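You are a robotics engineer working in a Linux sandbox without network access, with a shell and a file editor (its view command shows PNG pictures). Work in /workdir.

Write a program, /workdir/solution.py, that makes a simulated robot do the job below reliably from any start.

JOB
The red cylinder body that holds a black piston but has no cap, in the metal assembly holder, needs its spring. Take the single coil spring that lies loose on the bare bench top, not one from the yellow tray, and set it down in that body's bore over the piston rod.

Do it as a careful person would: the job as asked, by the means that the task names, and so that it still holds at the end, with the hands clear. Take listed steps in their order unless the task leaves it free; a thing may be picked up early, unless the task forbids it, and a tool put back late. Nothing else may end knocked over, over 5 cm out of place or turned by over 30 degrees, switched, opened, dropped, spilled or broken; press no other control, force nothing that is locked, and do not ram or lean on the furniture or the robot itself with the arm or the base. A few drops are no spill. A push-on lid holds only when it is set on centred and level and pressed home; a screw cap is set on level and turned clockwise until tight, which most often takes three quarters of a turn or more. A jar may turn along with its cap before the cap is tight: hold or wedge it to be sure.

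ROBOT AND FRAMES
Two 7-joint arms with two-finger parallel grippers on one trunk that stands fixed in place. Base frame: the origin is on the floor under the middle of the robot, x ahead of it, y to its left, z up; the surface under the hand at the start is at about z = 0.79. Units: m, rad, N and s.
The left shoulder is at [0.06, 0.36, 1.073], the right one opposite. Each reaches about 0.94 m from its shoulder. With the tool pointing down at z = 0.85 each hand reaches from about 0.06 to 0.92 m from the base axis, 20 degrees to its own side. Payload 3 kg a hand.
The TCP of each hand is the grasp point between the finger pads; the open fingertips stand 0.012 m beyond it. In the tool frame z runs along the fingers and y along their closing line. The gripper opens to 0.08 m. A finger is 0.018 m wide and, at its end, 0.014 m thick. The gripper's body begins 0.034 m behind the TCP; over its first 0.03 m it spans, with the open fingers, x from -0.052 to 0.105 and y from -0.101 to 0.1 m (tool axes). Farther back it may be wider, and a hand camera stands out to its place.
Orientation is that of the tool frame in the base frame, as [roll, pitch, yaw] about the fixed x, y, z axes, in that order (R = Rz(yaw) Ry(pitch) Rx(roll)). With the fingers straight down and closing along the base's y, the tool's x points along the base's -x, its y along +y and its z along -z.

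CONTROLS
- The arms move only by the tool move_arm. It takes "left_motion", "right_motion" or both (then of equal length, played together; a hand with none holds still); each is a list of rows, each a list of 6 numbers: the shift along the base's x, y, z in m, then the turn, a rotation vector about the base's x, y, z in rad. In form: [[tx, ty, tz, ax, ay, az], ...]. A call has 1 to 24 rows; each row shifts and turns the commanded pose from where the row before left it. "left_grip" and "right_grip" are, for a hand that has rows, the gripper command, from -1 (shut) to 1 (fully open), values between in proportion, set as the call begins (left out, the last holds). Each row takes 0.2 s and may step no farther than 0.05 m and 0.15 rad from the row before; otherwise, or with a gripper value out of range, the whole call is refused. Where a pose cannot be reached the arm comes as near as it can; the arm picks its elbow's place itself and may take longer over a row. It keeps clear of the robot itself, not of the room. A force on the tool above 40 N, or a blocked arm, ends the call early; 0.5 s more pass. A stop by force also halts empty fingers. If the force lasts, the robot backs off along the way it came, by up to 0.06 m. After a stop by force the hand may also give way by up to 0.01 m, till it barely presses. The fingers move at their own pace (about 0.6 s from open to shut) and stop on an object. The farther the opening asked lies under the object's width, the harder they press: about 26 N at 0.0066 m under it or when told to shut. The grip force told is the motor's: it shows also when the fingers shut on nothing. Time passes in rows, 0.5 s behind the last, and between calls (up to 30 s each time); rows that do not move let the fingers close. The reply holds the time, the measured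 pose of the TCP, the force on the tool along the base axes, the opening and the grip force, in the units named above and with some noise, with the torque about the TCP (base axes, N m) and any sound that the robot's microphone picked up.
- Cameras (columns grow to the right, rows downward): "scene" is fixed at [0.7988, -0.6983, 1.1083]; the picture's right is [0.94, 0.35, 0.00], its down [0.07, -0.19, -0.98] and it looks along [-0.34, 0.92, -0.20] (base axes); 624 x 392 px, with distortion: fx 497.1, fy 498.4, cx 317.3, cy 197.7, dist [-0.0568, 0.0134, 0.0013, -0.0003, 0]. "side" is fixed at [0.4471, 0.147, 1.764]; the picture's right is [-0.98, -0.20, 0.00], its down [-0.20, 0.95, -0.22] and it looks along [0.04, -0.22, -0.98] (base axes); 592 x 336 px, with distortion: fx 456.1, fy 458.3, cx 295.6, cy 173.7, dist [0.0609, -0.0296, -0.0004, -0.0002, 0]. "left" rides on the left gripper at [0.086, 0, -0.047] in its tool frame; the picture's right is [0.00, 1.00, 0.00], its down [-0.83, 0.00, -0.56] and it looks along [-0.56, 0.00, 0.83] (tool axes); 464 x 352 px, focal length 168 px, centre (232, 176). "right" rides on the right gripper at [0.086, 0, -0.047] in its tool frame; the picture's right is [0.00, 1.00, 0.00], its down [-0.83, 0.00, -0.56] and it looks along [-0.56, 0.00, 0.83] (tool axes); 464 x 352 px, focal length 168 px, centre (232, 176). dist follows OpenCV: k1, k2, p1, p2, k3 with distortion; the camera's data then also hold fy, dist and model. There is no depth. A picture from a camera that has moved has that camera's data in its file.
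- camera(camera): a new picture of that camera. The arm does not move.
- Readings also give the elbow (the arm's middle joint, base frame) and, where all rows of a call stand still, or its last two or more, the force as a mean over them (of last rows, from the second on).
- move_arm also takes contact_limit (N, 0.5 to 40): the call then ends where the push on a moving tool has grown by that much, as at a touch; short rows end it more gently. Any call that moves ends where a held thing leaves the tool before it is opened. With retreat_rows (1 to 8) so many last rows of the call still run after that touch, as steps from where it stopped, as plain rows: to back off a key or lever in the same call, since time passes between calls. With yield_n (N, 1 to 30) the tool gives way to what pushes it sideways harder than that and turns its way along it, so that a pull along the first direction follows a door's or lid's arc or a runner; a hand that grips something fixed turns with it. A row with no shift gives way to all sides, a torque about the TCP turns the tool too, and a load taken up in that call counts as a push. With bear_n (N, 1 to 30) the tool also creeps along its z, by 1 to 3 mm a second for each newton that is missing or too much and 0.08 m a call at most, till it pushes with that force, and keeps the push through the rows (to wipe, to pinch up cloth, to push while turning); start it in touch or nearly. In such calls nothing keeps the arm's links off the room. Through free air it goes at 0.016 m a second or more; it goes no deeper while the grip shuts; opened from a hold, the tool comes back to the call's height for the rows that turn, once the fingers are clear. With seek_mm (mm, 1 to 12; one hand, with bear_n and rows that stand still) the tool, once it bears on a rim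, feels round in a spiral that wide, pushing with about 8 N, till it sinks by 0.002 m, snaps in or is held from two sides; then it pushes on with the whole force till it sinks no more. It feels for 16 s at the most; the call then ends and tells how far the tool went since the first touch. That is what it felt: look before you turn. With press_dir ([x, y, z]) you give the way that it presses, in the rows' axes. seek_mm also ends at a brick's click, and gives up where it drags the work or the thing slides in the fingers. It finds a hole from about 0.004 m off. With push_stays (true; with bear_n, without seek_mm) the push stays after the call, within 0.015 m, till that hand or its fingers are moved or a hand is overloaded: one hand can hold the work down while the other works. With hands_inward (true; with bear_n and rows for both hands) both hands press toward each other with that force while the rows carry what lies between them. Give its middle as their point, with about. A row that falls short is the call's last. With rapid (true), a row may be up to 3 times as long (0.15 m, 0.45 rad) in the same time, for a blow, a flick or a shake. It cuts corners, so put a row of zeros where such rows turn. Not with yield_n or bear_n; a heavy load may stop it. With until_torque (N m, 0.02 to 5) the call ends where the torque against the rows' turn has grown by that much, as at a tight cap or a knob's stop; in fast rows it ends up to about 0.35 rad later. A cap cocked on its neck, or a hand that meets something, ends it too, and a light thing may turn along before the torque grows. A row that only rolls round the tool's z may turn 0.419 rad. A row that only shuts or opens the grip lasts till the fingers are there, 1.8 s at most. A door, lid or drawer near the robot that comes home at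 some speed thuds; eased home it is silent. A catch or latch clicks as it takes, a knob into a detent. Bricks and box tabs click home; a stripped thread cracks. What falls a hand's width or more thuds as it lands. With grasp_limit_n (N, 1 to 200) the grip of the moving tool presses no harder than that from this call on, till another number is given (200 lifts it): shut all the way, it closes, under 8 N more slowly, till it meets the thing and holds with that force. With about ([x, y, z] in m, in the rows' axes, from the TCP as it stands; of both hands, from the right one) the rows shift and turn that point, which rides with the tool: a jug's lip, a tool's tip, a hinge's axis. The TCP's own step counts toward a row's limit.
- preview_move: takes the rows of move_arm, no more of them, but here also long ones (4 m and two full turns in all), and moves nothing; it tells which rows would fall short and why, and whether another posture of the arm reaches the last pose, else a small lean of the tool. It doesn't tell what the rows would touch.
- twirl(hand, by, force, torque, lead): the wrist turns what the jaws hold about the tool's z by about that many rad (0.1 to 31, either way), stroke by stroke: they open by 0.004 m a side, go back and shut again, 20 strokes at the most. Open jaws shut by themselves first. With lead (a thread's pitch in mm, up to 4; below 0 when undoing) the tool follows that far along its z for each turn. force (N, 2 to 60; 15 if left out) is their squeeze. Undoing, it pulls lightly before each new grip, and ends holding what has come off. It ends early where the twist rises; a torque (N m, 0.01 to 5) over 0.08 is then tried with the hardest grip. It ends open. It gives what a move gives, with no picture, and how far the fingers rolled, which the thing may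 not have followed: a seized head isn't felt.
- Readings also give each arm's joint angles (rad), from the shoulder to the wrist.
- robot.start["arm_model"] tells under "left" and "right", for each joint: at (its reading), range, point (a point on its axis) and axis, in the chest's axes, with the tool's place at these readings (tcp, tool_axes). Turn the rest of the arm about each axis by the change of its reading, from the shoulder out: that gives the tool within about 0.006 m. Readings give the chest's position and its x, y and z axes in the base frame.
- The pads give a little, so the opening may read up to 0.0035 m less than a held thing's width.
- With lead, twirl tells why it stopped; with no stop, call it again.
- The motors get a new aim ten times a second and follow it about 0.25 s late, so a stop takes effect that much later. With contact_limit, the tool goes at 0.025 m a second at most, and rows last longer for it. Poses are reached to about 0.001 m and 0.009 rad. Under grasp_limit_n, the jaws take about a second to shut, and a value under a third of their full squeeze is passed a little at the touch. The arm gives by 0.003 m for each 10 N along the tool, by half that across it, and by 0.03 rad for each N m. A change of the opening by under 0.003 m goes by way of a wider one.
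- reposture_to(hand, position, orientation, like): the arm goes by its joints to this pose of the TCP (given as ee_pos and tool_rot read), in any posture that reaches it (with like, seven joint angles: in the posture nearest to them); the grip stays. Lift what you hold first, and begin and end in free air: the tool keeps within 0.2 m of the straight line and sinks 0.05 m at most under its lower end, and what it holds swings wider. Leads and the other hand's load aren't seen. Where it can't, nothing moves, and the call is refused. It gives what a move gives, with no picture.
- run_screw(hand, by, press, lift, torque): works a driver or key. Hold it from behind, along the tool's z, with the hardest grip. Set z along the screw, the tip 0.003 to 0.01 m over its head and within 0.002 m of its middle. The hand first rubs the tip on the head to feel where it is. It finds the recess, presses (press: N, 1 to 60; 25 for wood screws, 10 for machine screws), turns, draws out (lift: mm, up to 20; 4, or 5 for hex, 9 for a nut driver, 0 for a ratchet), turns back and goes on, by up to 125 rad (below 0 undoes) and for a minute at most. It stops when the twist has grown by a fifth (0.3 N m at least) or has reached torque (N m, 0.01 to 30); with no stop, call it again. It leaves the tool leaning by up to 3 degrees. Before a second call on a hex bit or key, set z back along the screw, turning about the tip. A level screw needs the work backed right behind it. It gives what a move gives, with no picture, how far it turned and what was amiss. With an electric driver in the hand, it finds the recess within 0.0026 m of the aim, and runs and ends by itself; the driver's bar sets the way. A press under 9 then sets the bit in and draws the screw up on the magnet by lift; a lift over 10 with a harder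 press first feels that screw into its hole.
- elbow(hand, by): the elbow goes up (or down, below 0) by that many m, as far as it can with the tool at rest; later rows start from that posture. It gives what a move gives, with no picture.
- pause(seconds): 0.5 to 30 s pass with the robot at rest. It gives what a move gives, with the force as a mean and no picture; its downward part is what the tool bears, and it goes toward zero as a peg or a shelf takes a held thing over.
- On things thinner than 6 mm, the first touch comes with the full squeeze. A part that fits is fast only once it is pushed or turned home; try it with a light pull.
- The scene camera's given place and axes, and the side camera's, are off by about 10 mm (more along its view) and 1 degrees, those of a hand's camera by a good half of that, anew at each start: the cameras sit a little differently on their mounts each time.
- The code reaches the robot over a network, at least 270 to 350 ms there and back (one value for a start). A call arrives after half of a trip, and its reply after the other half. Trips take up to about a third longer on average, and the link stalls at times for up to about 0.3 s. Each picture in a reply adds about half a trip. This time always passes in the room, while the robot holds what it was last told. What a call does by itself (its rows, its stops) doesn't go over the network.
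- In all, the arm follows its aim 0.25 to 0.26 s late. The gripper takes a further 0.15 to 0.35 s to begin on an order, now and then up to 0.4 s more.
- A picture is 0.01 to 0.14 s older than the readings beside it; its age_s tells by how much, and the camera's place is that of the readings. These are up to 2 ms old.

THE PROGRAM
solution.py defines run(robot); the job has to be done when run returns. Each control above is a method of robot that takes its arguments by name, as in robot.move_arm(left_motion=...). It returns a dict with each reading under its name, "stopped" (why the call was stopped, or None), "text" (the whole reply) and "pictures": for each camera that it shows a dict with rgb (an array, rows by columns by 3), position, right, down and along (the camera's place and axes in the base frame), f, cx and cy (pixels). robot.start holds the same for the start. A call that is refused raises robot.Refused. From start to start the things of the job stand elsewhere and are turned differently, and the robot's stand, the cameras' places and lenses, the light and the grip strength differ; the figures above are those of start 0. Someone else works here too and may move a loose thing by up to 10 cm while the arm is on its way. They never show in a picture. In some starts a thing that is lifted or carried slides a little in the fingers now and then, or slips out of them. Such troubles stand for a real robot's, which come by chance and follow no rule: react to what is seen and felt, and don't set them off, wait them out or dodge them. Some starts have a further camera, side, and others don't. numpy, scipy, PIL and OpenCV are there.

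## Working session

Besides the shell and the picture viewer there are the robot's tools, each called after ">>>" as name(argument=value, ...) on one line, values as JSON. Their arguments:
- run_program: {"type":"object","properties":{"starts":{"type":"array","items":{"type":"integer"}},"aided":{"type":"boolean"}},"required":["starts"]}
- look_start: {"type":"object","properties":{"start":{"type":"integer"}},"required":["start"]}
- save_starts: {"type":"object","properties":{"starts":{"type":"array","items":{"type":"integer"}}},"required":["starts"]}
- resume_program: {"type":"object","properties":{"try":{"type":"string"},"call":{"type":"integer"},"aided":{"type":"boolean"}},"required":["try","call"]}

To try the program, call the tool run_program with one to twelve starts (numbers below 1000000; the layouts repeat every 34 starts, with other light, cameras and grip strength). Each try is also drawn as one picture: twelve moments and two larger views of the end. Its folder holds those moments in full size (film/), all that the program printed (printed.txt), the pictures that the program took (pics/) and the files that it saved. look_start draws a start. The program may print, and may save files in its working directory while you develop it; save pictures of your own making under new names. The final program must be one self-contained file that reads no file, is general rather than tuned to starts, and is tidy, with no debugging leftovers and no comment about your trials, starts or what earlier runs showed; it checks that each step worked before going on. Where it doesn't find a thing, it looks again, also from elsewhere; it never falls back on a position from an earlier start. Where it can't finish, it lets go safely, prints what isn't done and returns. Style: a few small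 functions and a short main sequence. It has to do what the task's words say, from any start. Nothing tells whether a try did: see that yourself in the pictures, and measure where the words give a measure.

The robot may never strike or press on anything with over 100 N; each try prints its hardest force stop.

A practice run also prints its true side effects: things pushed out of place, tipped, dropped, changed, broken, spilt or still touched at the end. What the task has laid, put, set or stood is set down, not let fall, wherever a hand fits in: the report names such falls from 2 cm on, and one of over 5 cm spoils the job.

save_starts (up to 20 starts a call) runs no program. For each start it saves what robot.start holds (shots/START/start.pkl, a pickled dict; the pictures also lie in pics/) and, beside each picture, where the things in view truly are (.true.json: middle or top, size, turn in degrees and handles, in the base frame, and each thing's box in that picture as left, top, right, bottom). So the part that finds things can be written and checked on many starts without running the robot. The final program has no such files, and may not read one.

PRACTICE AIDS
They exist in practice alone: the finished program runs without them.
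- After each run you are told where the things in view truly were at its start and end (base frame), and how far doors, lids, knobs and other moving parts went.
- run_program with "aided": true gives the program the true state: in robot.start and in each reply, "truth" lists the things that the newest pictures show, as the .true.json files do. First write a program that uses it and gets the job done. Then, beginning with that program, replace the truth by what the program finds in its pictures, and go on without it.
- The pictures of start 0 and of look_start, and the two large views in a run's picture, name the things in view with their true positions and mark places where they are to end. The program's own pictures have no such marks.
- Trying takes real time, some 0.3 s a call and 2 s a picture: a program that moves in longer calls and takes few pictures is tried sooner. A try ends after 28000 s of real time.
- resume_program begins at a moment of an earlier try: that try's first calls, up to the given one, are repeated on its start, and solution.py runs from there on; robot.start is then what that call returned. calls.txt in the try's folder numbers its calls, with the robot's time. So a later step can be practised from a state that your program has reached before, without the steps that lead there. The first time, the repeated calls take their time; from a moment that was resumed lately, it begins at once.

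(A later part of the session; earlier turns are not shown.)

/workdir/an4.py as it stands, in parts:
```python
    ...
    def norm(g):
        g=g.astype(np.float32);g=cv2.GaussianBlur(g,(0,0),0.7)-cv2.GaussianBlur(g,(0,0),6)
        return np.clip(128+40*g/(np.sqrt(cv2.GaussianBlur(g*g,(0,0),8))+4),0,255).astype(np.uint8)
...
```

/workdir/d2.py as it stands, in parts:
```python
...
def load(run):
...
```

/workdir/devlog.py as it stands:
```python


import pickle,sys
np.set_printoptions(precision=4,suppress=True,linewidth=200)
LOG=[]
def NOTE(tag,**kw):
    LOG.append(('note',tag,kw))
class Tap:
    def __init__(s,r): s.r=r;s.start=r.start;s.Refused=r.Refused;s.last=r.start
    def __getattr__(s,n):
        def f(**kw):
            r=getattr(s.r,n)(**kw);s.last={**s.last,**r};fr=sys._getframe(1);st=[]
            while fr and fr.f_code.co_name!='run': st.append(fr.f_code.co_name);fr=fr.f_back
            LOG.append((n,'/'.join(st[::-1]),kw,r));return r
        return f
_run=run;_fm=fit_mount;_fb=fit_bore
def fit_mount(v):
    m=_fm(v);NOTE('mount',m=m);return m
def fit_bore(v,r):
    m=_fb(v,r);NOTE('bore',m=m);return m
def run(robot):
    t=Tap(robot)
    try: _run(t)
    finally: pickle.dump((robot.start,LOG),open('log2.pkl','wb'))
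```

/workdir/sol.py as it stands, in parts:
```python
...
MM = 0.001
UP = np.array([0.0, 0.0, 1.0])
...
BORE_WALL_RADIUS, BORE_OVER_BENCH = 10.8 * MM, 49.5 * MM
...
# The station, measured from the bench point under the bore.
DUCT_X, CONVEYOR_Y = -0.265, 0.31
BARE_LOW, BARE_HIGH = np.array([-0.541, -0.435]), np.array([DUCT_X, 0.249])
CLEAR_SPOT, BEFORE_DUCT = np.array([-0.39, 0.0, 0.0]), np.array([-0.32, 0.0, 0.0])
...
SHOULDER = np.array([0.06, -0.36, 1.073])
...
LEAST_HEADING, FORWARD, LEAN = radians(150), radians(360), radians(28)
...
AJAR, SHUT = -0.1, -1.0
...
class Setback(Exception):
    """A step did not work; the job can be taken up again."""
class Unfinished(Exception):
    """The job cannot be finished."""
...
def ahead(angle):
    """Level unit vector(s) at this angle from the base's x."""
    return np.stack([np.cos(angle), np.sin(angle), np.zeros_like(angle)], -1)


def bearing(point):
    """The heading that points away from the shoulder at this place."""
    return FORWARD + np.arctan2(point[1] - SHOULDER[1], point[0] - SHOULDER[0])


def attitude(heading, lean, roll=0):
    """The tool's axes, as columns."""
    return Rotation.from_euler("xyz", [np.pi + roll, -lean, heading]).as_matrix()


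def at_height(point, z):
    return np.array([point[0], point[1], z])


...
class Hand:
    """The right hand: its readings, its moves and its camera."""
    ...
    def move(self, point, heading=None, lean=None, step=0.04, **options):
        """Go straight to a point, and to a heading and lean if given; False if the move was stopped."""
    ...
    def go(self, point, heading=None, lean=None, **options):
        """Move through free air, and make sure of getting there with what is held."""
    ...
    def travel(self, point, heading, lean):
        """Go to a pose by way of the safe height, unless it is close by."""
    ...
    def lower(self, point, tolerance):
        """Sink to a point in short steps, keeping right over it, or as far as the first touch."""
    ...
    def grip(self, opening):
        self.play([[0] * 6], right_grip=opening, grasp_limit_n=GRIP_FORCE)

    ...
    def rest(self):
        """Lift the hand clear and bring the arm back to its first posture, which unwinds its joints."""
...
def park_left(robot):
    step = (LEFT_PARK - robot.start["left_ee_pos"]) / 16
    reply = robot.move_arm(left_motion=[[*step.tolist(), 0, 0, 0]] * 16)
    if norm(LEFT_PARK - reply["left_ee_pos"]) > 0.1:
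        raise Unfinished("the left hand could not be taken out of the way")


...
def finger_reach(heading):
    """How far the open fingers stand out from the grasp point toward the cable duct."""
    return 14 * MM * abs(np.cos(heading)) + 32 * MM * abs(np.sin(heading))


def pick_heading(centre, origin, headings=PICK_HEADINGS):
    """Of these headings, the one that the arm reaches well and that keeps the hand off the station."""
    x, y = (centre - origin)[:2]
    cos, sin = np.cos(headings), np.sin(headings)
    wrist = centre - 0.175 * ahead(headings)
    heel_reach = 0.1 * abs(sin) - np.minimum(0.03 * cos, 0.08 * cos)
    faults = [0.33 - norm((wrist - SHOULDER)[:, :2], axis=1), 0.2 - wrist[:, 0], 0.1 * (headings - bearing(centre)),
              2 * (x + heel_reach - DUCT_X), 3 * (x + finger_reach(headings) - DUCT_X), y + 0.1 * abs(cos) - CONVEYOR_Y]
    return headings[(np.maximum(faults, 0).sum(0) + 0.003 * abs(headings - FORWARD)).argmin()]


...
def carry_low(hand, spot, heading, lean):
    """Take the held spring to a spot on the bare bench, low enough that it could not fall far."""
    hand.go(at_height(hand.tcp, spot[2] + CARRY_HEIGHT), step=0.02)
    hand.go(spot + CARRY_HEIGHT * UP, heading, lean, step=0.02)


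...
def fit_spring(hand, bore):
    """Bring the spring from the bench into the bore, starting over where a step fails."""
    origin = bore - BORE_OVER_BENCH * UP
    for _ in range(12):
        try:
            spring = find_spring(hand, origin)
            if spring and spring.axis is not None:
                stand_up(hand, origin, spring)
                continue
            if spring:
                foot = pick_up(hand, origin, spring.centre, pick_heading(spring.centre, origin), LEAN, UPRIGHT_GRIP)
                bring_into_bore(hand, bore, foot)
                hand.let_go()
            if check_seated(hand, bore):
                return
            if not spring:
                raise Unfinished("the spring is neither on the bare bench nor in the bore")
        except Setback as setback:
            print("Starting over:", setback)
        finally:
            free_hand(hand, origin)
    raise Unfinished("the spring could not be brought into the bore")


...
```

>>> run_program(starts=[45,41], aided=true)

```text
start 45: the program ran to its end; ended at 493 s after 223 calls; force stops 2, the hardest at 40 N; side effects: none; picture: runs/022_start45/film.png
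truly, at the start (base frame, m): coil spring middle [0.468, -0.14, 0.798], turned -33.0 degrees; holder body bore top [0.772, -0.045, 0.82], turned -90.0 degrees; wide-bore cylinder body middle [0.631, 0.318, 0.972], turned 10.0 degrees; workpiece pallet middle [0.684, 0.35, 0.947], turned -90.0 degrees; workpiece pallet middle [0.858, 0.35, 0.947], turned -90.0 degrees; cap feed button middle [0.54, -0.545, 0.84], slid to -0.0 (shut 0.0, open 0.004); right clamp knob middle [0.87, 0.192, 0.805], turned to 0.0 degrees (shut 0.0, open 90.0); left clamp knob middle [0.863, 0.243, 0.805], turned to 0.0 degrees (shut 0.0, open 90.0); belt switch middle [0.603, -0.545, 0.849], turned to 0.0 degrees (shut -50.0, open 50.0); wide-bore cylinder body middle [0.772, -0.045, 0.829], turned -75.0 degrees; wide piston middle [0.773, -0.045, 0.831], turned -90.0 degrees; spring feed button middle [0.54, -0.597, 0.84], slid to -0.0 (shut 0.0, open 0.004); air valve middle [0.603, -0.609, 0.849], turned to 90.0 degrees (shut 0.0, open 90.0); fallen cylinder cap middle [0.666, -0.112, 0.795], turned -70.0 degrees; test button middle [0.54, -0.649, 0.84], slid to -0.0 (shut 0.0, open 0.004); spring shuttle middle [0.805, -0.264, 0.81], slid to 0.0 (shut 0.0, open 0.069)
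truly, at the end (base frame, m): coil spring middle [0.468, -0.14, 0.798], turned -33.0 degrees; holder body bore top [0.772, -0.045, 0.82], turned -90.0 degrees; cap feed button middle [0.54, -0.545, 0.84], slid to -0.0 (shut 0.0, open 0.004); belt switch middle [0.603, -0.545, 0.849], turned to 0.0 degrees (shut -50.0, open 50.0); spring feed button middle [0.54, -0.597, 0.84], slid to -0.0 (shut 0.0, open 0.004); air valve middle [0.603, -0.609, 0.849], turned to 90.0 degrees (shut 0.0, open 90.0); wide-bore cylinder body middle [0.631, 0.318, 0.972], turned 10.0 degrees; fallen cylinder cap middle [0.666, -0.112, 0.795], turned -70.0 degrees; test button middle [0.54, -0.649, 0.84], slid to -0.0 (shut 0.0, open 0.004); spring shuttle middle [0.805, -0.264, 0.81], slid to 0.0 (shut 0.0, open 0.069); main switch middle [0.603, -0.673, 0.849], turned to 90.0 degrees (shut 0.0, open 90.0); workpiece pallet middle [0.684, 0.35, 0.947], turned -90.0 degrees
truly, parts that move: cap feed button slides from 0 (shut) to 4 (open) mm: -0 at the start, -0 to -0 on the way, -0 at the end; right clamp knob turns from 0 (shut) to 90 (open) degrees: 0 at the start, 0 to 0 on the way, 0 at the end; left clamp knob turns from 0 (shut) to 90 (open) degrees: 0 at the start, 0 to 0 on the way, 0 at the end; belt switch turns from -50 (shut) to 50 (open) degrees: 0 at the start, 0 to 0 on the way, 0 at the end; spring feed button slides from 0 (shut) to 4 (open) mm: -0 at the start, -0 to -0 on the way, -0 at the end; air valve turns from 0 (shut) to 90 (open) degrees: 90 at the start, 90 to 90 on the way, 90 at the end; test button slides from 0 (shut) to 4 (open) mm: -0 at the start, -0 to -0 on the way, -0 at the end; spring shuttle slides from 0 (shut) to 69 (open) mm: 0 at the start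, 0 to 0 on the way, 0 at the end
-0.35 -0.39 285 look 0.8 0.2 over [-0.  -0.1  0.4] -0.3 carry ok
-0.32 -0.39 295 look 1.5 0.1 over [ 0.5  0.9 -0.3] 0.0 carry ok
-0.32 -0.32 310 look -1.2 0.1 over [ 0.3 -0.5  0.5] 0.1 carry ok
-0.3 -0.39 325 look -0.9 0.4 over [-1.2 -0.4  0.1] -0.4 carry ok
-0.3 -0.32 320 look -2.5 0.3 over [-0.1 -0.5  0.5] 0.1 carry ok
-0.28 -0.39 355 look 0.8 0.3 over [-0.7 -0.5  0.1] -0.6 carry ok
-0.28 -0.32 360 look 0.5 0.0 over [-0.2 -0.2  0.6] -0.1 carry ok
-0.28 -0.24 335 look 0.3 0.1 over [ 0.4  2.1 23.2] 0.1 carry ok
-0.28 -0.16 345 look -0.3 0.1 over [-0.3  1.   0.7] 0.0 carry ok
-0.3 0.235 325 look FAIL [0.431 0.217 0.912]
-0.32 0.235 315 look FAIL [0.414 0.224 0.912]
-0.52 -0.39 215 look 1.1 -0.1 over [-0.5  0.7 -0.2] -0.2 carry FAIL [ 0.666 -0.045  0.888]
-0.52 0.23 285 look FAIL [0.238 0.233 0.881]

start 41: the program ran to its end; ended at 508 s after 228 calls; force stops 3, the hardest at 60 N; side effects: none; picture: runs/022_start41/film.png
truly, at the start (base frame, m): coil spring middle [0.389, -0.038, 0.798], turned 72.0 degrees; holder body bore top [0.822, -0.095, 0.82], turned -90.0 degrees; wide-bore cylinder body middle [0.681, 0.268, 0.972], turned 10.0 degrees; workpiece pallet middle [0.734, 0.3, 0.947], turned -90.0 degrees; cap feed button middle [0.59, -0.595, 0.84], slid to -0.0 (shut 0.0, open 0.004); belt switch middle [0.653, -0.595, 0.849], turned to 0.0 degrees (shut -50.0, open 50.0); workpiece pallet middle [0.908, 0.3, 0.947], turned -90.0 degrees; spring feed button middle [0.59, -0.647, 0.84], slid to -0.0 (shut 0.0, open 0.004); air valve middle [0.653, -0.659, 0.849], turned to 90.0 degrees (shut 0.0, open 90.0); fallen cylinder cap middle [0.716, -0.162, 0.795], turned -70.0 degrees; test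 button middle [0.59, -0.699, 0.84], slid to -0.0 (shut 0.0, open 0.004); spring shuttle middle [0.855, -0.314, 0.81], slid to 0.0 (shut 0.0, open 0.069); left clamp knob middle [0.913, 0.193, 0.805], turned to 0.0 degrees (shut 0.0, open 90.0); main switch middle [0.653, -0.723, 0.849], turned to 90.0 degrees (shut 0.0, open 90.0); right clamp knob middle [0.92, 0.142, 0.805], turned to 0.0 degrees (shut 0.0, open 90.0); wide-bore cylinder body middle [0.822, -0.095, 0.829], turned -75.0 degrees
truly, at the end (base frame, m): coil spring middle [0.389, -0.038, 0.798], turned 72.0 degrees; holder body bore top [0.822, -0.095, 0.82], turned -90.0 degrees; cap feed button middle [0.59, -0.595, 0.84], slid to -0.0 (shut 0.0, open 0.004); belt switch middle [0.653, -0.595, 0.849], turned to 0.0 degrees (shut -50.0, open 50.0); spring feed button middle [0.59, -0.647, 0.84], slid to -0.0 (shut 0.0, open 0.004); air valve middle [0.653, -0.659, 0.849], turned to 90.0 degrees (shut 0.0, open 90.0); fallen cylinder cap middle [0.716, -0.162, 0.795], turned -70.0 degrees; test button middle [0.59, -0.699, 0.84], slid to -0.0 (shut 0.0, open 0.004); spring shuttle middle [0.855, -0.314, 0.81], slid to 0.0 (shut 0.0, open 0.069); main switch middle [0.653, -0.723, 0.849], turned to 90.0 degrees (shut 0.0, open 90.0); reset button middle [0.59, -0.751, 0.84], slid to -0.0 (shut 0.0, open 0.004)
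truly, parts that move: cap feed button slides from 0 (shut) to 4 (open) mm: -0 at the start, -0 to -0 on the way, -0 at the end; belt switch turns from -50 (shut) to 50 (open) degrees: 0 at the start, 0 to 0 on the way, 0 at the end; spring feed button slides from 0 (shut) to 4 (open) mm: -0 at the start, -0 to -0 on the way, -0 at the end; air valve turns from 0 (shut) to 90 (open) degrees: 90 at the start, 90 to 90 on the way, 90 at the end; test button slides from 0 (shut) to 4 (open) mm: -0 at the start, -0 to -0 on the way, -0 at the end; spring shuttle slides from 0 (shut) to 69 (open) mm: 0 at the start, 0 to 0 on the way, 0 at the end; left clamp knob turns from 0 (shut) to 90 (open) degrees: 0 at the start, 0 to 0 on the way, 0 at the end; main switch turns from 0 (shut) to 90 (open) degrees: 90 at the start, 90 to 90 on the way, 90 at the end
-0.35 -0.39 295 look 1.3 0.5 over [ 0.1 -0.7 -0.1] -0.3 carry ok
-0.32 -0.39 310 look -2.9 0.0 over [0.6 1.  0.1] 0.2 carry ok
-0.32 -0.32 315 look 1.6 0.1 over [0.4 0.2 0.4] -0.2 carry ok
-0.3 -0.39 325 look -0.9 0.1 over [ 0.7  0.2 -0.2] -0.1 carry ok
-0.3 -0.32 325 look -1.7 0.1 over [-0.7  0.9  0. ] -0.0 carry ok
-0.28 -0.39 355 look -1.7 0.1 over [ 0.5 -0.4 -0.2] 0.0 carry FAIL [ 0.516 -0.273  0.841]
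-0.28 -0.32 355 look -0.2 0.1 over [-0.6 -0.9 -0.3] -0.1 carry ok
-0.28 -0.24 360 look -0.5 0.2 over [0.4 0.5 0.2] 0.1 carry ok
-0.28 -0.16 360 look 0.1 0.0 over [-1.1  0.1  0.3] -0.1 carry ok
-0.3 0.235 325 look FAIL [0.475 0.176 0.913]
-0.32 0.235 315 look FAIL [0.464 0.184 0.908]
-0.52 -0.39 240 look 1.6 0.2 over [-0.2 -0.6  0.2] 0.0 carry ok
-0.52 0.23 305 look FAIL [0.268 0.186 0.926]
```

```bash
cd /workdir; ls start0/pics shots | head -60; python - <<'E'
import cv2,numpy as np
a=cv2.imread('start0/pics/000_scene.png');b=cv2.imread('start0/pics/000_side.png');c=cv2.imread('start0/pics/000_left.png')
print(a.shape,b.shape,c.shape)
E
grep -n "force\|stop" runs/022_start41/calls.txt | head; ls runs/022_start41/film
```

```text
shots:
0
1
10
11
12
13
14
15
16
17
18
19
2
20
21
22
23
24
25
26
27
28
29
3
30
31
32
33
4
5
6
7
8
9

start0/pics:
000_left.json
000_left.png
000_right.json
000_right.png
000_scene.json
000_scene.png
000_side.json
000_side.png
(392, 624, 3) (336, 592, 3) (352, 464, 3)
00_0s.png
01_25s.png
02_54s.png
03_78s.png
04_105s.png
05_138s.png
06_162s.png
07_205s.png
08_260s.png
09_322s.png
10_405s.png
11_508s.png
```

View /workdir/runs/022_start41/film.png

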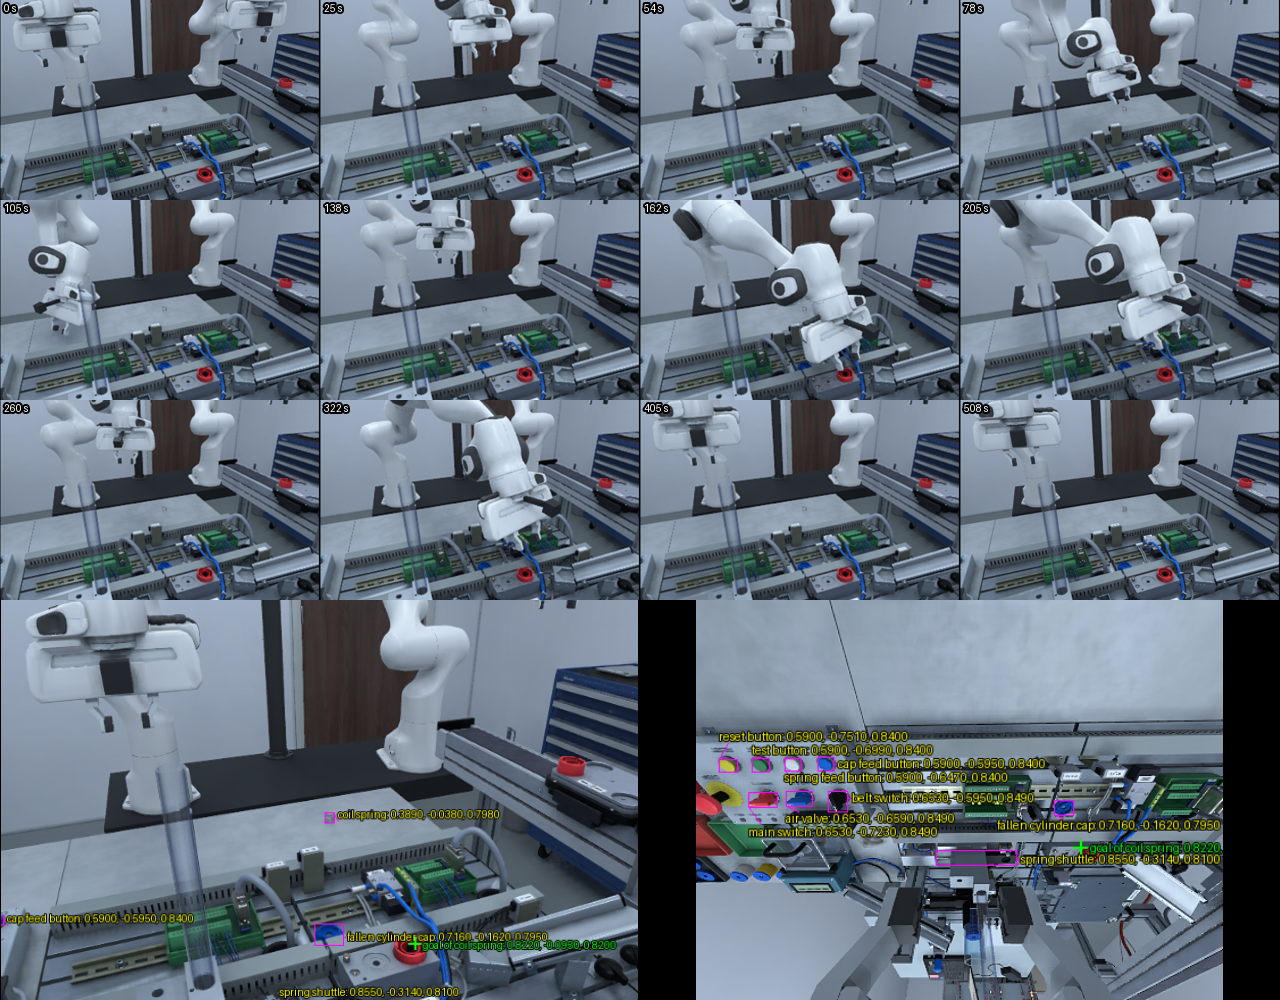

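```bash
cd /workdir; python - <<'E'
import json,glob,pickle,numpy as np
np.set_printoptions(precision=0,suppress=True,linewidth=200)
f=glob.glob('shots/0/**/*.true.json',recursive=True);print(f[:2])
def things(p):
    d=json.load(open(p));return d if isinstance(d,list) else d.get('things',d)
out=[]
for s in range(34):
    sp=bo=None
    for p in glob.glob(f'shots/{s}/**/*.true.json',recursive=True):
        for t in things(p):
            c=t.get('centre') or t.get('middle') or t.get('top')
            if t['name']=='coil spring': sp=np.array(c)
            if t['name']=='holder body bore top': bo=np.array(c)
    out.append((s,None if sp is None or bo is None else tuple(((sp-bo)[:2]*1000).round().astype(int).tolist())))
print(out)
for run in sorted(glob.glob('runs/0*')):
    try: st,log=pickle.load(open(run+'/log2.pkl','rb'))
    except Exception: continue
    P=[];b=None
    for e in [('s','',{},st)]+log:
        if e[0]=='note': continue
        if 'grasp/grip' in e[1]: break
        for t in e[3].get('truth',[]):
            if t['name']=='coil spring': P.append(np.array(t['centre']))
            if t['name']=='holder body bore top': b=np.array(t['centre'])
    if P and np.linalg.norm(P[0]-P[-1])>.004: print(run[5:],(P[0]-b)[:2]*1000,(P[-1]-b)[:2]*1000,end=' | ')
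E
```

```text
['shots/0/pics/000_side.true.json', 'shots/0/pics/000_scene.true.json']
[(0, None), (1, None), (2, None), (3, None), (4, None), (5, None), (6, None), (7, None), (8, None), (9, None), (10, None), (11, None), (12, None), (13, None), (14, None), (15, None), (16, None), (17, None), (18, None), (19, None), (20, None), (21, None), (22, None), (23, None), (24, None), (25, None), (26, None), (27, None), (28, None), (29, None), (30, None), (31, None), (32, None), (33, None)]Traceback (most recent call last):
  File "<stdin>", line 26, in <module>
TypeError: unsupported operand type(s) for -: 'float' and 'NoneType'
```

```bash
cd /workdir; python - <<'E'
import json,glob,pickle,numpy as np
np.set_printoptions(precision=0,suppress=True,linewidth=200)
d=json.load(open('shots/0/pics/000_scene.true.json'));print(type(d));T=d if isinstance(d,list) else list(d.values())[0]
print([ (t['name'],[k for k in t if k!='name']) for t in T][:3])
def pos(t): return np.array(t.get('centre') or t.get('middle') or t.get('top'))
def body(T):
    for t in T:
        if t['name']=='fallen cylinder cap': return pos(t)+[.106,.067,0]
        if t['name']=='cap feed button': return pos(t)+[.232,.5,0]
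out=[]
for s in range(34):
    T=[]
    for p in glob.glob(f'shots/{s}/pics/*.true.json'):
        d=json.load(open(p));T+=d if isinstance(d,list) else list(d.values())[0]
    sp=[pos(t) for t in T if t['name']=='coil spring'];b=body(T)
    out.append((s,tuple(((sp[0]-b)[:2]*1000).round().astype(int).tolist()) if sp and b is not None else None))
print(out)
for run in sorted(glob.glob('runs/0*')):
    try: st,log=pickle.load(open(run+'/log2.pkl','rb'))
    except Exception: continue
    P=[];b=None
    for e in [('s','',{},st)]+log:
        if e[0]=='note': continue
        if 'grasp/grip' in e[1]: break
        T=e[3].get('truth',[])
        P+=[pos(t) for t in T if t['name']=='coil spring']
        if b is None: b=body(T)
    if P and b is not None and np.linalg.norm(P[0]-P[-1])>.004: print(run[5:],(P[0]-b)[:2]*1000,(P[-1]-b)[:2]*1000,end=' | ')
E
```

```text
<class 'dict'>Traceback (most recent call last):
  File "<stdin>", line 4, in <module>
TypeError: 'float' object is not iterable
```

```bash
cd /workdir; python -c "
import json;d=json.load(open('shots/0/pics/000_scene.true.json'));print({k:str(v)[:300] for k,v in d.items()})"
```

```text
{'time_s': '0.0', 'things': "[{'name': 'coil spring', 'centre': [0.421, 0.099, 0.798], 'size': [0.017, 0.017, 0.017], 'yaw': 52.0, 'tilt': 0, 'foot_top_z': [0.79, 0.807], 'box': [268, 262, 277, 274]}, {'name': 'holder body bore', 'top': [0.772, -0.095, 0.82], 'size': [0.02, 0.02], 'yaw': -90.0}, {'name': 'wide-bore cylinder bod"}
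```

```bash
cd /workdir; python - <<'E'
import json,glob,pickle,numpy as np
np.set_printoptions(precision=0,suppress=True,linewidth=200)
def pos(t): return np.array(t.get('centre') or t.get('top'))
def body(T):
    for t in T:
        if t['name']=='holder body bore': return pos(t)
out=[]
for s in range(34):
    T=[]
    for p in glob.glob(f'shots/{s}/pics/*.true.json'): T+=json.load(open(p))['things']
    sp=[pos(t) for t in T if t['name']=='coil spring'];b=body(T)
    out.append((s,*((sp[0]-b)[:2]*1000).round().astype(int).tolist()) if sp and b is not None else None)
print(out)
for run in sorted(glob.glob('runs/0*')):
    try: st,log=pickle.load(open(run+'/log2.pkl','rb'))
    except Exception: continue
    P=[];b=None
    for e in [('s','',{},st)]+log:
        if e[0]=='note': continue
        if 'grasp/grip' in e[1]: break
        T=e[3].get('truth',[])
        P+=[pos(t) for t in T if t['name']=='coil spring']
        if b is None: b=body(T)
    if P and b is not None and np.linalg.norm(P[0]-P[-1])>.004: print(run[5:],(P[0]-b)[:2]*1000,(P[-1]-b)[:2]*1000,end=' | ')
E
```

```text
[(0, -351, 194), (1, -481, 4), (2, -310, -14), (3, -468, -221), (4, -451, -151), (5, -440, 110), (6, -337, 121), (7, -433, 57), (8, -461, 55), (9, -454, -97), (10, -427, -199), (11, -304, -95), (12, -304, 48), (13, -382, 56), (14, -400, 114), (15, -309, 161), (16, -386, 21), (17, -470, -271), (18, -486, 38), (19, -338, -10), (20, -496, 110), (21, -533, 78), (22, -321, 124), (23, -512, 14), (24, -472, -49), (25, -313, -284), (26, -338, 80), (27, -346, 204), (28, -440, 50), (29, -292, 28), (30, -449, -49), (31, -288, -76), (32, -317, 117), (33, -330, 70)]
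009_start0 [-351.  194.] [1. 1.] | 009_start21 [-533.   78.] [1. 0.] | 010_start11 [-304.  -95.] [-285. -150.] | 010_start21 [-533.   78.] [-286.  -72.] | 010_start25 [-313. -284.] [-285. -150.] | 010_start3 [-468. -221.] [-286. -149.] | 011_start4 [-451. -151.] [-427. -242.] | 011_start6 [-337.  121.] [-429.  150.] | 012_start16 [-386.   21.] [-315.   11.] | 012_start9 [-454.  -97.] [-514. -108.] | 013_start22 [-321.  124.] [-371.   99.] | 014_start12 [-304.   48.] [-382.   98.] | 014_start14 [-400.  114.] [-360.  173.] | 014_start15 [-309.  161.] [-396.  209.] | 015_start26 [-338.   80.] [-414.  139.] | 015_start28 [-440.   50.] [-416.  142.] | 016_start36 [-310.  -14.] [-309.   36.] | 016_start46 [-304.   48.] [-333.  110.] | 016_start49 [-309.  161.] [-332.  103.] | 016_start55 [-533.   78.] [-501.  -12.] | 017_start45 [-304.  -95.] [-299.  -22.] | 017_start59 [-313. -284.] [-320. -234.] | 021_start37 [-468. -221.] [-423. -259.] | 
```

```bash
cd /workdir; cat > dev_probe.py <<'E'


def NOTE(*a,**k): pass
def run(robot):
    hand=Hand(robot);park_left(robot);hand.grip(AJAR)
    o=np.array([.7725,-.045,.79])
    for dx,H in ((-.36,(300,330,345,360,375,390,420,440)),(-.52,(240,270,285,300,330,360))):
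        for h in H:
            hand.rest();msg=[]
            try:
                hand.travel(o+[-.36,-.06,.22],FORWARD,radians(10))
                for z in (.11,.07,.024):
                    hand.travel(o+[dx,.13,z],radians(h),LEAN)
                    ok=hand.move(o+[dx,.32,z],radians(h),LEAN,step=.01,contact_limit=3)
                    msg.append('z%d: %d%s'%(z*1000,(hand.tcp-o)[1]*1000,' free' if ok else ''))
                    hand.go(o+[dx,.13,z])
            except Setback as e: msg.append('FAIL '+str((hand.tcp-o).round(3)))
            print(dx,h,*msg)
    hand.rest()
E
cat sol.py dev_probe.py > solution.py
```

```text
(no output)
```

>>> run_program(starts=[45], aided=true)

```text
start 45: the program ran to its end; ended at 641 s after 215 calls; force stops 9, the hardest at 40 N; side effects: none; picture: runs/023_start45/film.png
truly, at the start (base frame, m): coil spring middle [0.468, -0.14, 0.798], turned -33.0 degrees; holder body bore top [0.772, -0.045, 0.82], turned -90.0 degrees; wide-bore cylinder body middle [0.631, 0.318, 0.972], turned 10.0 degrees; workpiece pallet middle [0.684, 0.35, 0.947], turned -90.0 degrees; workpiece pallet middle [0.858, 0.35, 0.947], turned -90.0 degrees; cap feed button middle [0.54, -0.545, 0.84], slid to -0.0 (shut 0.0, open 0.004); right clamp knob middle [0.87, 0.192, 0.805], turned to 0.0 degrees (shut 0.0, open 90.0); left clamp knob middle [0.863, 0.243, 0.805], turned to 0.0 degrees (shut 0.0, open 90.0); belt switch middle [0.603, -0.545, 0.849], turned to 0.0 degrees (shut -50.0, open 50.0); wide-bore cylinder body middle [0.772, -0.045, 0.829], turned -75.0 degrees; wide piston middle [0.773, -0.045, 0.831], turned -90.0 degrees; spring feed button middle [0.54, -0.597, 0.84], slid to -0.0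 (shut 0.0, open 0.004); air valve middle [0.603, -0.609, 0.849], turned to 90.0 degrees (shut 0.0, open 90.0); fallen cylinder cap middle [0.666, -0.112, 0.795], turned -70.0 degrees; test button middle [0.54, -0.649, 0.84], slid to -0.0 (shut 0.0, open 0.004); spring shuttle middle [0.805, -0.264, 0.81], slid to 0.0 (shut 0.0, open 0.069)
truly, at the end (base frame, m): coil spring middle [0.468, -0.14, 0.798], turned -33.0 degrees; holder body bore top [0.772, -0.045, 0.82], turned -90.0 degrees; cap feed button middle [0.54, -0.545, 0.84], slid to -0.0 (shut 0.0, open 0.004); belt switch middle [0.603, -0.545, 0.849], turned to 0.0 degrees (shut -50.0, open 50.0); spring feed button middle [0.54, -0.597, 0.84], slid to -0.0 (shut 0.0, open 0.004); air valve middle [0.603, -0.609, 0.849], turned to 90.0 degrees (shut 0.0, open 90.0); wide-bore cylinder body middle [0.631, 0.318, 0.972], turned 10.0 degrees; fallen cylinder cap middle [0.666, -0.112, 0.795], turned -70.0 degrees; test button middle [0.54, -0.649, 0.84], slid to -0.0 (shut 0.0, open 0.004); spring shuttle middle [0.805, -0.264, 0.81], slid to 0.0 (shut 0.0, open 0.069); main switch middle [0.603, -0.673, 0.849], turned to 90.0 degrees (shut 0.0, open 90.0); workpiece pallet middle [0.684, 0.35, 0.947], turned -90.0 degrees
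truly, parts that move: cap feed button slides from 0 (shut) to 4 (open) mm: -0 at the start, -0 to -0 on the way, -0 at the end; right clamp knob turns from 0 (shut) to 90 (open) degrees: 0 at the start, 0 to 0 on the way, 0 at the end; left clamp knob turns from 0 (shut) to 90 (open) degrees: 0 at the start, 0 to 0 on the way, 0 at the end; belt switch turns from -50 (shut) to 50 (open) degrees: 0 at the start, 0 to 0 on the way, 0 at the end; spring feed button slides from 0 (shut) to 4 (open) mm: -0 at the start, -0 to -0 on the way, -0 at the end; air valve turns from 0 (shut) to 90 (open) degrees: 90 at the start, 90 to 90 on the way, 90 at the end; test button slides from 0 (shut) to 4 (open) mm: -0 at the start, -0 to -0 on the way, -0 at the end; spring shuttle slides from 0 (shut) to 69 (open) mm: 0 at the start, 0 to 0 on the way, 0 at the end
-0.36 300 z110: 264 z70: 241 z24: 229
-0.36 330 z110: 241 z70: 232 z24: 230
-0.36 345 z110: 241 z70: 239 z24: 240
-0.36 360 z110: 246 z70: 246 z24: 247
-0.36 375 z110: 256 z70: 253 z24: 253
-0.36 390 z110: 267 z70: 263 z24: 265
-0.36 420 z110: 312 z70: 303 z24: 285
-0.36 440 z110: 240 free z70: 240 free z24: 236 free
-0.52 240 z110: 272 z70: 259 z24: 243
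-0.52 270 z110: 263 z70: 249 z24: 216
-0.52 285 z110: 283 z70: 251 z24: 239
-0.52 300 z110: 261 z70: 238 z24: 229
-0.52 330 z110: 220 free z70: 203 free z24: 235 free
-0.52 360 z110: 249 free z70: 245 free z24: 271 free
```

```bash
cd /workdir; python - <<'E'
s=open('sol.py').read()
def rep(a,b):
    global s
    assert s.count(a)==1,a
    s=s.replace(a,b)
rep('''    heel_reach = 0.1 * abs(sin) - np.minimum(0.03 * cos, 0.08 * cos)
    faults = [0.33 - norm((wrist - SHOULDER)[:, :2], axis=1), 0.2 - wrist[:, 0], 0.1 * (headings - bearing(centre)),
              2 * (x + heel_reach - DUCT_X), 3 * (x + finger_reach(headings) - DUCT_X), y + 0.1 * abs(cos) - CONVEYOR_Y]
''','''    hand_front = x + 0.1 * abs(sin) - np.minimum(0.03 * cos, 0.08 * cos)
    hand_left = y + 0.1 - np.minimum(0.03 * sin, 0.09 * sin)
    faults = [0.33 - norm((wrist - SHOULDER)[:, :2], axis=1), 0.2 - wrist[:, 0], 0.1 * (headings - bearing(centre)),
              3 * (hand_front - DUCT_X), 6 * (hand_left - CONVEYOR_Y), 10 * (x + finger_reach(headings) - DUCT_X)]
''')
rep("DUCT_X, CONVEYOR_Y = -0.265, 0.31","DUCT_X, CONVEYOR_Y = -0.265, 0.34")
open('sol.py','w').write(s)
E
cat > t21.py <<'E'
import numpy as np,sys
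from sol import *
for bx,by in ((.7725,-.045),(.7725,.005),(.8225,-.095),(.8725,-.045)):
    o=np.array([bx,by,.79]);Y=[-.39,-.32,-.24,-.16,0,.12,.16,.19,.21,.24];print(bx,by,Y)
    for dx in (-.53,-.48,-.43,-.38,-.35,-.32,-.30,-.28):
        row=[]
        for dy in Y:
            c=o+[dx,dy,0];h=pick_heading(c,o);w=c-.175*ahead(h)
            r=min(norm((w-SHOULDER)[:2])-.33,w[0]-.2)
            row.append('%3d%s'%(round(np.degrees(h)),'%4d'%(r*1000) if r<-.015 else '    '))
        print('%4d'%(dx*1000),' '.join(row))
E
python t21.py
sed -i 's/for dx,dy in \[.*\]:/for dx,dy in [(-.28,-.24),(-.30,-.39),(-.28,.235),(-.32,.235),(-.38,.24),(-.43,.21),(-.43,.24),(-.48,.19),(-.48,.21),(-.48,.24),(-.53,.16),(-.53,.19)]:/' dev_cells.py; cat sol.py dev_cells.py > solution.py
```

```text
0.7725 -0.045 [-0.39, -0.32, -0.24, -0.16, 0, 0.12, 0.16, 0.19, 0.21, 0.24]
-530 210     220     255     280     280     280     240     210     430 -17 430 -17
-480 235     250     275     300     300     300     300     420     420     420    
-430 255     265     285     310     320     320     320     400     400     400    
-380 275     285     300     320     360     360     360     360     360     360    
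-350 285     290     305     325     360     360     360     360     360     360    
-320 310 -43 310 -21 315     330     360     360     360     360     360     360    
-300 325 -59 325 -44 325     335     360     360     360     360     360     360    
-280 360 -61 360 -72 360 -61 360 -29 360     360     360     360     360     360    
0.7725 0.005 [-0.39, -0.32, -0.24, -0.16, 0, 0.12, 0.16, 0.19, 0.21, 0.24]
-530 215     240     280     280     280     280     240     210     430 -17 430 -17
-480 245     265     290     300     300     300     300     420     420     420    
-430 265     280     300     320     320     320     320     400     400     400    
-380 280     290     310     330     360     360     360     360     360     360    
-350 290     300     315     340     360     360     360     360     360     360    
-320 310 -29 310     325     345     360     360     360     360     360     360    
-300 325 -50 325 -24 330     350     360     360     360     360     360     360    
-280 360 -71 360 -68 360 -43 360     360     360     360     360     360     360    
0.8225 -0.095 [-0.39, -0.32, -0.24, -0.16, 0, 0.12, 0.16, 0.19, 0.21, 0.24]
-530 235     240     255     285     300     300     300     420     420     420    
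-480 255     260     275     295     320     320     320     400     400     400    
-430 270     275     290     305     350     360     360     360     360     360    
-380 285     290     300     320     360     360     360     360     360     360    
-350 295     300     310     325     360     360     360     360     360     360    
-320 310     315     320     335     360     360     360     360     360     360    
-300 325     325     330     340     360     360     360     360     360     360    
-280 360     360 -17 360 -21 360     360     360     360     360     360     360    
0.8725 -0.045 [-0.39, -0.32, -0.24, -0.16, 0, 0.12, 0.16, 0.19, 0.21, 0.24]
-530 255     265     285     310     320     320     320     400     400     400    
-480 275     285     300     320     360     360     360     360     360     360    
-430 290     295     310     330     360     360     360     360     360     360    
-380 305     315     325     345     360     360     360     360     360     360    
-350 320     325     335     355     360     360     360     360     360     360    
-320 335     340     355     360     360     360     360     360     360     360    
-300 350     355     360     360     360     360     360     360     360     360    
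-280 360     360     360     360     360     360     360     360     360     360    
```

>>> run_program(starts=[45,0], aided=true)

```text
start 45: the program ran to its end; ended at 498 s after 237 calls; force stops 0; side effects: none; picture: runs/024_start45/film.png
truly, at the start (base frame, m): coil spring middle [0.468, -0.14, 0.798], turned -33.0 degrees; holder body bore top [0.772, -0.045, 0.82], turned -90.0 degrees; wide-bore cylinder body middle [0.631, 0.318, 0.972], turned 10.0 degrees; workpiece pallet middle [0.684, 0.35, 0.947], turned -90.0 degrees; workpiece pallet middle [0.858, 0.35, 0.947], turned -90.0 degrees; cap feed button middle [0.54, -0.545, 0.84], slid to -0.0 (shut 0.0, open 0.004); right clamp knob middle [0.87, 0.192, 0.805], turned to 0.0 degrees (shut 0.0, open 90.0); left clamp knob middle [0.863, 0.243, 0.805], turned to 0.0 degrees (shut 0.0, open 90.0); belt switch middle [0.603, -0.545, 0.849], turned to 0.0 degrees (shut -50.0, open 50.0); wide-bore cylinder body middle [0.772, -0.045, 0.829], turned -75.0 degrees; wide piston middle [0.773, -0.045, 0.831], turned -90.0 degrees; spring feed button middle [0.54, -0.597, 0.84], slid to -0.0 (shut 0.0, open 0.004); air valve middle [0.603, -0.609, 0.849], turned to 90.0 degrees (shut 0.0, open 90.0); fallen cylinder cap middle [0.666, -0.112, 0.795], turned -70.0 degrees; test button middle [0.54, -0.649, 0.84], slid to -0.0 (shut 0.0, open 0.004); spring shuttle middle [0.805, -0.264, 0.81], slid to 0.0 (shut 0.0, open 0.069)
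truly, at the end (base frame, m): coil spring middle [0.468, -0.14, 0.798], turned -33.0 degrees; holder body bore top [0.772, -0.045, 0.82], turned -90.0 degrees; cap feed button middle [0.54, -0.545, 0.84], slid to -0.0 (shut 0.0, open 0.004); belt switch middle [0.603, -0.545, 0.849], turned to 0.0 degrees (shut -50.0, open 50.0); spring feed button middle [0.54, -0.597, 0.84], slid to -0.0 (shut 0.0, open 0.004); air valve middle [0.603, -0.609, 0.849], turned to 90.0 degrees (shut 0.0, open 90.0); wide-bore cylinder body middle [0.631, 0.318, 0.972], turned 10.0 degrees; fallen cylinder cap middle [0.666, -0.112, 0.795], turned -70.0 degrees; test button middle [0.54, -0.649, 0.84], slid to -0.0 (shut 0.0, open 0.004); spring shuttle middle [0.805, -0.264, 0.81], slid to 0.0 (shut 0.0, open 0.069); main switch middle [0.603, -0.673, 0.849], turned to 90.0 degrees (shut 0.0, open 90.0); workpiece pallet middle [0.684, 0.35, 0.947], turned -90.0 degrees
truly, parts that move: cap feed button slides from 0 (shut) to 4 (open) mm: -0 at the start, -0 to -0 on the way, -0 at the end; right clamp knob turns from 0 (shut) to 90 (open) degrees: 0 at the start, 0 to 0 on the way, 0 at the end; left clamp knob turns from 0 (shut) to 90 (open) degrees: 0 at the start, 0 to 0 on the way, 0 at the end; belt switch turns from -50 (shut) to 50 (open) degrees: 0 at the start, 0 to 0 on the way, 0 at the end; spring feed button slides from 0 (shut) to 4 (open) mm: -0 at the start, -0 to -0 on the way, -0 at the end; air valve turns from 0 (shut) to 90 (open) degrees: 90 at the start, 90 to 90 on the way, 90 at the end; test button slides from 0 (shut) to 4 (open) mm: -0 at the start, -0 to -0 on the way, -0 at the end; spring shuttle slides from 0 (shut) to 69 (open) mm: 0 at the start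, 0 to 0 on the way, 0 at the end
-0.28 -0.24 360 look 0.5 -0.1 over [ 0.3 -0.1  0.2] 0.1 carry ok
-0.3 -0.39 325 look -1.2 0.1 over [ 0.4 -0.3 -0.1] 0.2 carry ok
-0.28 0.235 360 look 0.4 0.3 over [ 0.7 -0.7  0.1] 0.0 carry ok
-0.32 0.235 360 look -1.1 0.3 over [-0.3 -0.8 -0.1] -0.1 carry ok
-0.38 0.24 360 look -1.4 0.2 over [-0.5 -0.4 -0.2] 0.1 carry ok
-0.43 0.21 400 look 0.5 0.4 over [-0.8 -1.   0.5] -0.3 carry ok
-0.43 0.24 400 look 0.4 0.1 over [-0.4  0.   0.2] 0.0 carry ok
-0.48 0.19 420 look 0.3 -0.2 over [-0.3 -0.3 -0.6] 0.3 carry ok
-0.48 0.21 420 look -1.0 -0.1 over [-0.4 -0.8 -0.5] 0.1 carry ok
-0.48 0.24 420 look 0.6 0.5 over [-0.1  0.1  0. ] -0.2 carry ok
-0.53 0.16 240 look 0.5 -0.0 over [-0.2  0.1  0.3] -0.1 carry ok
-0.53 0.19 210 look 0.9 0.1 over [-0.1  0.4  0.1] 0.0 carry ok

start 0: the program ran to its end; ended at 510 s after 238 calls; force stops 0; side effects: none; picture: runs/024_start0/film.png
truly, at the start (base frame, m): coil spring middle [0.421, 0.099, 0.798], turned 52.0 degrees; holder body bore top [0.772, -0.095, 0.82], turned -90.0 degrees; wide-bore cylinder body middle [0.631, 0.268, 0.972], turned 10.0 degrees; workpiece pallet middle [0.685, 0.3, 0.947], turned -90.0 degrees; fallen cylinder cap middle [0.666, -0.162, 0.795], turned -70.0 degrees; workpiece pallet middle [0.858, 0.3, 0.947], turned -90.0 degrees; wide-bore cylinder body middle [0.772, -0.095, 0.829], turned -75.0 degrees; wide piston middle [0.772, -0.095, 0.831], turned -90.0 degrees; spring shuttle middle [0.805, -0.314, 0.81], slid to 0.0 (shut 0.0, open 0.069); left clamp knob middle [0.863, 0.193, 0.805], turned to 0.0 degrees (shut 0.0, open 90.0); right clamp knob middle [0.87, 0.142, 0.805], turned to 0.0 degrees (shut 0.0, open 90.0); cap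 feed button middle [0.54, -0.595, 0.84], slid to -0.0 (shut 0.0, open 0.004); belt switch middle [0.603, -0.595, 0.849], turned to 0.0 degrees (shut -50.0, open 50.0)
truly, at the end (base frame, m): coil spring middle [0.421, 0.099, 0.798], turned 52.0 degrees; holder body bore top [0.772, -0.095, 0.82], turned -90.0 degrees; fallen cylinder cap middle [0.666, -0.162, 0.795], turned -70.0 degrees; wide-bore cylinder body middle [0.772, -0.095, 0.829], turned -75.0 degrees; wide piston middle [0.772, -0.095, 0.831], turned -90.0 degrees; spring shuttle middle [0.805, -0.314, 0.81], slid to 0.0 (shut 0.0, open 0.069); wide-bore cylinder body middle [0.631, 0.268, 0.972], turned 10.0 degrees; cap feed button middle [0.54, -0.595, 0.84], slid to -0.0 (shut 0.0, open 0.004); belt switch middle [0.603, -0.595, 0.849], turned to 0.0 degrees (shut -50.0, open 50.0)
truly, parts that move: spring shuttle slides from 0 (shut) to 69 (open) mm: 0 at the start, 0 to 0 on the way, 0 at the end; left clamp knob turns from 0 (shut) to 90 (open) degrees: 0 at the start, 0 to 0 on the way, 0 at the end; right clamp knob turns from 0 (shut) to 90 (open) degrees: 0 at the start, 0 to 0 on the way, 0 at the end; cap feed button slides from 0 (shut) to 4 (open) mm: -0 at the start, -0 to -0 on the way, -0 at the end; belt switch turns from -50 (shut) to 50 (open) degrees: 0 at the start, 0 to 0 on the way, 0 at the end; cap pusher slides from 0 (shut) to 70 (open) mm: 0 at the start, 0 to 0 on the way, 0 at the end
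-0.28 -0.24 360 look -1.0 0.4 over [ 0.  -0.8  0.1] -0.4 carry ok
-0.3 -0.39 325 look 0.3 0.1 over [-0.3  0.5  0.6] -0.2 carry ok
-0.28 0.235 360 look 0.8 0.1 over [ 0.7  0.7 -0.1] 0.1 carry ok
-0.32 0.235 360 look -1.7 0.5 over [0.  0.5 0.2] 0.0 carry ok
-0.38 0.24 360 look 0.4 -0.1 over [ 0.2 -0.3  0.1] 0.3 carry ok
-0.43 0.21 400 look 1.7 0.1 over [-0.1  0.5  0.3] -0.1 carry ok
-0.43 0.24 400 look 0.8 0.0 over [ 0.4  0.1 -0. ] -0.1 carry ok
-0.48 0.19 420 look 0.9 0.0 over [-0.1 -0.6 -0.3] -0.1 carry ok
-0.48 0.21 420 look 1.8 0.3 over [0.3 0.7 0.4] -0.2 carry ok
-0.48 0.24 420 look 0.7 0.0 over [ 0.1 -0.4  0.3] 0.0 carry ok
-0.53 0.16 240 look 0.2 0.2 over [-0.8  1.   0.8] -0.2 carry ok
-0.53 0.19 210 look 1.2 0.1 over [-0.1 -0.3  0.2] -0.2 carry ok
```

```bash
cd /workdir; python - <<'E'
s=open('sol.py').read()
def rep(a,b):
    global s
    assert s.count(a)==1,a
    s=s.replace(a,b)
rep('''    origin = bore - BORE_OVER_BENCH * UP
    for _ in range(12):
''','''    origin, vain_searches = bore - BORE_OVER_BENCH * UP, 0
    for _ in range(12):
''')
rep('''            if not spring:
                raise Unfinished("the spring is neither''','''            vain_searches += not spring
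            if vain_searches == 2:
                raise Unfinished("the spring is neither''')
open('sol.py','w').write(s)
E
cat > dev_over.py <<'E'


_bib=bring_into_bore;ST=dict(n=0)
def bring_into_bore(hand,bore,foot):
    ST['n']+=1
    if ST['n']>1: return _bib(hand,bore,foot)
    h=bearing(bore);mouth=bore-attitude(h,LEAN)@foot
    carry_low(hand,bore-BORE_OVER_BENCH*UP+BEFORE_DUCT,h,LEAN)
    hand.go(at_height(hand.tcp,mouth[2]+.04));hand.go(mouth+.02*UP,h,LEAN)
    k=int(round(abs(bore[0]-.7725)/.05));d=[0,.004,.0065][k]
    hand.lower(mouth+d*ahead(h)+.006*UP,.6*MM);hand.grip(AJAR);print('offset',d)
    raise Setback('dropped')
E
cat sol.py dev_over.py devlog.py > solution.py
```

```text
(no output)
```

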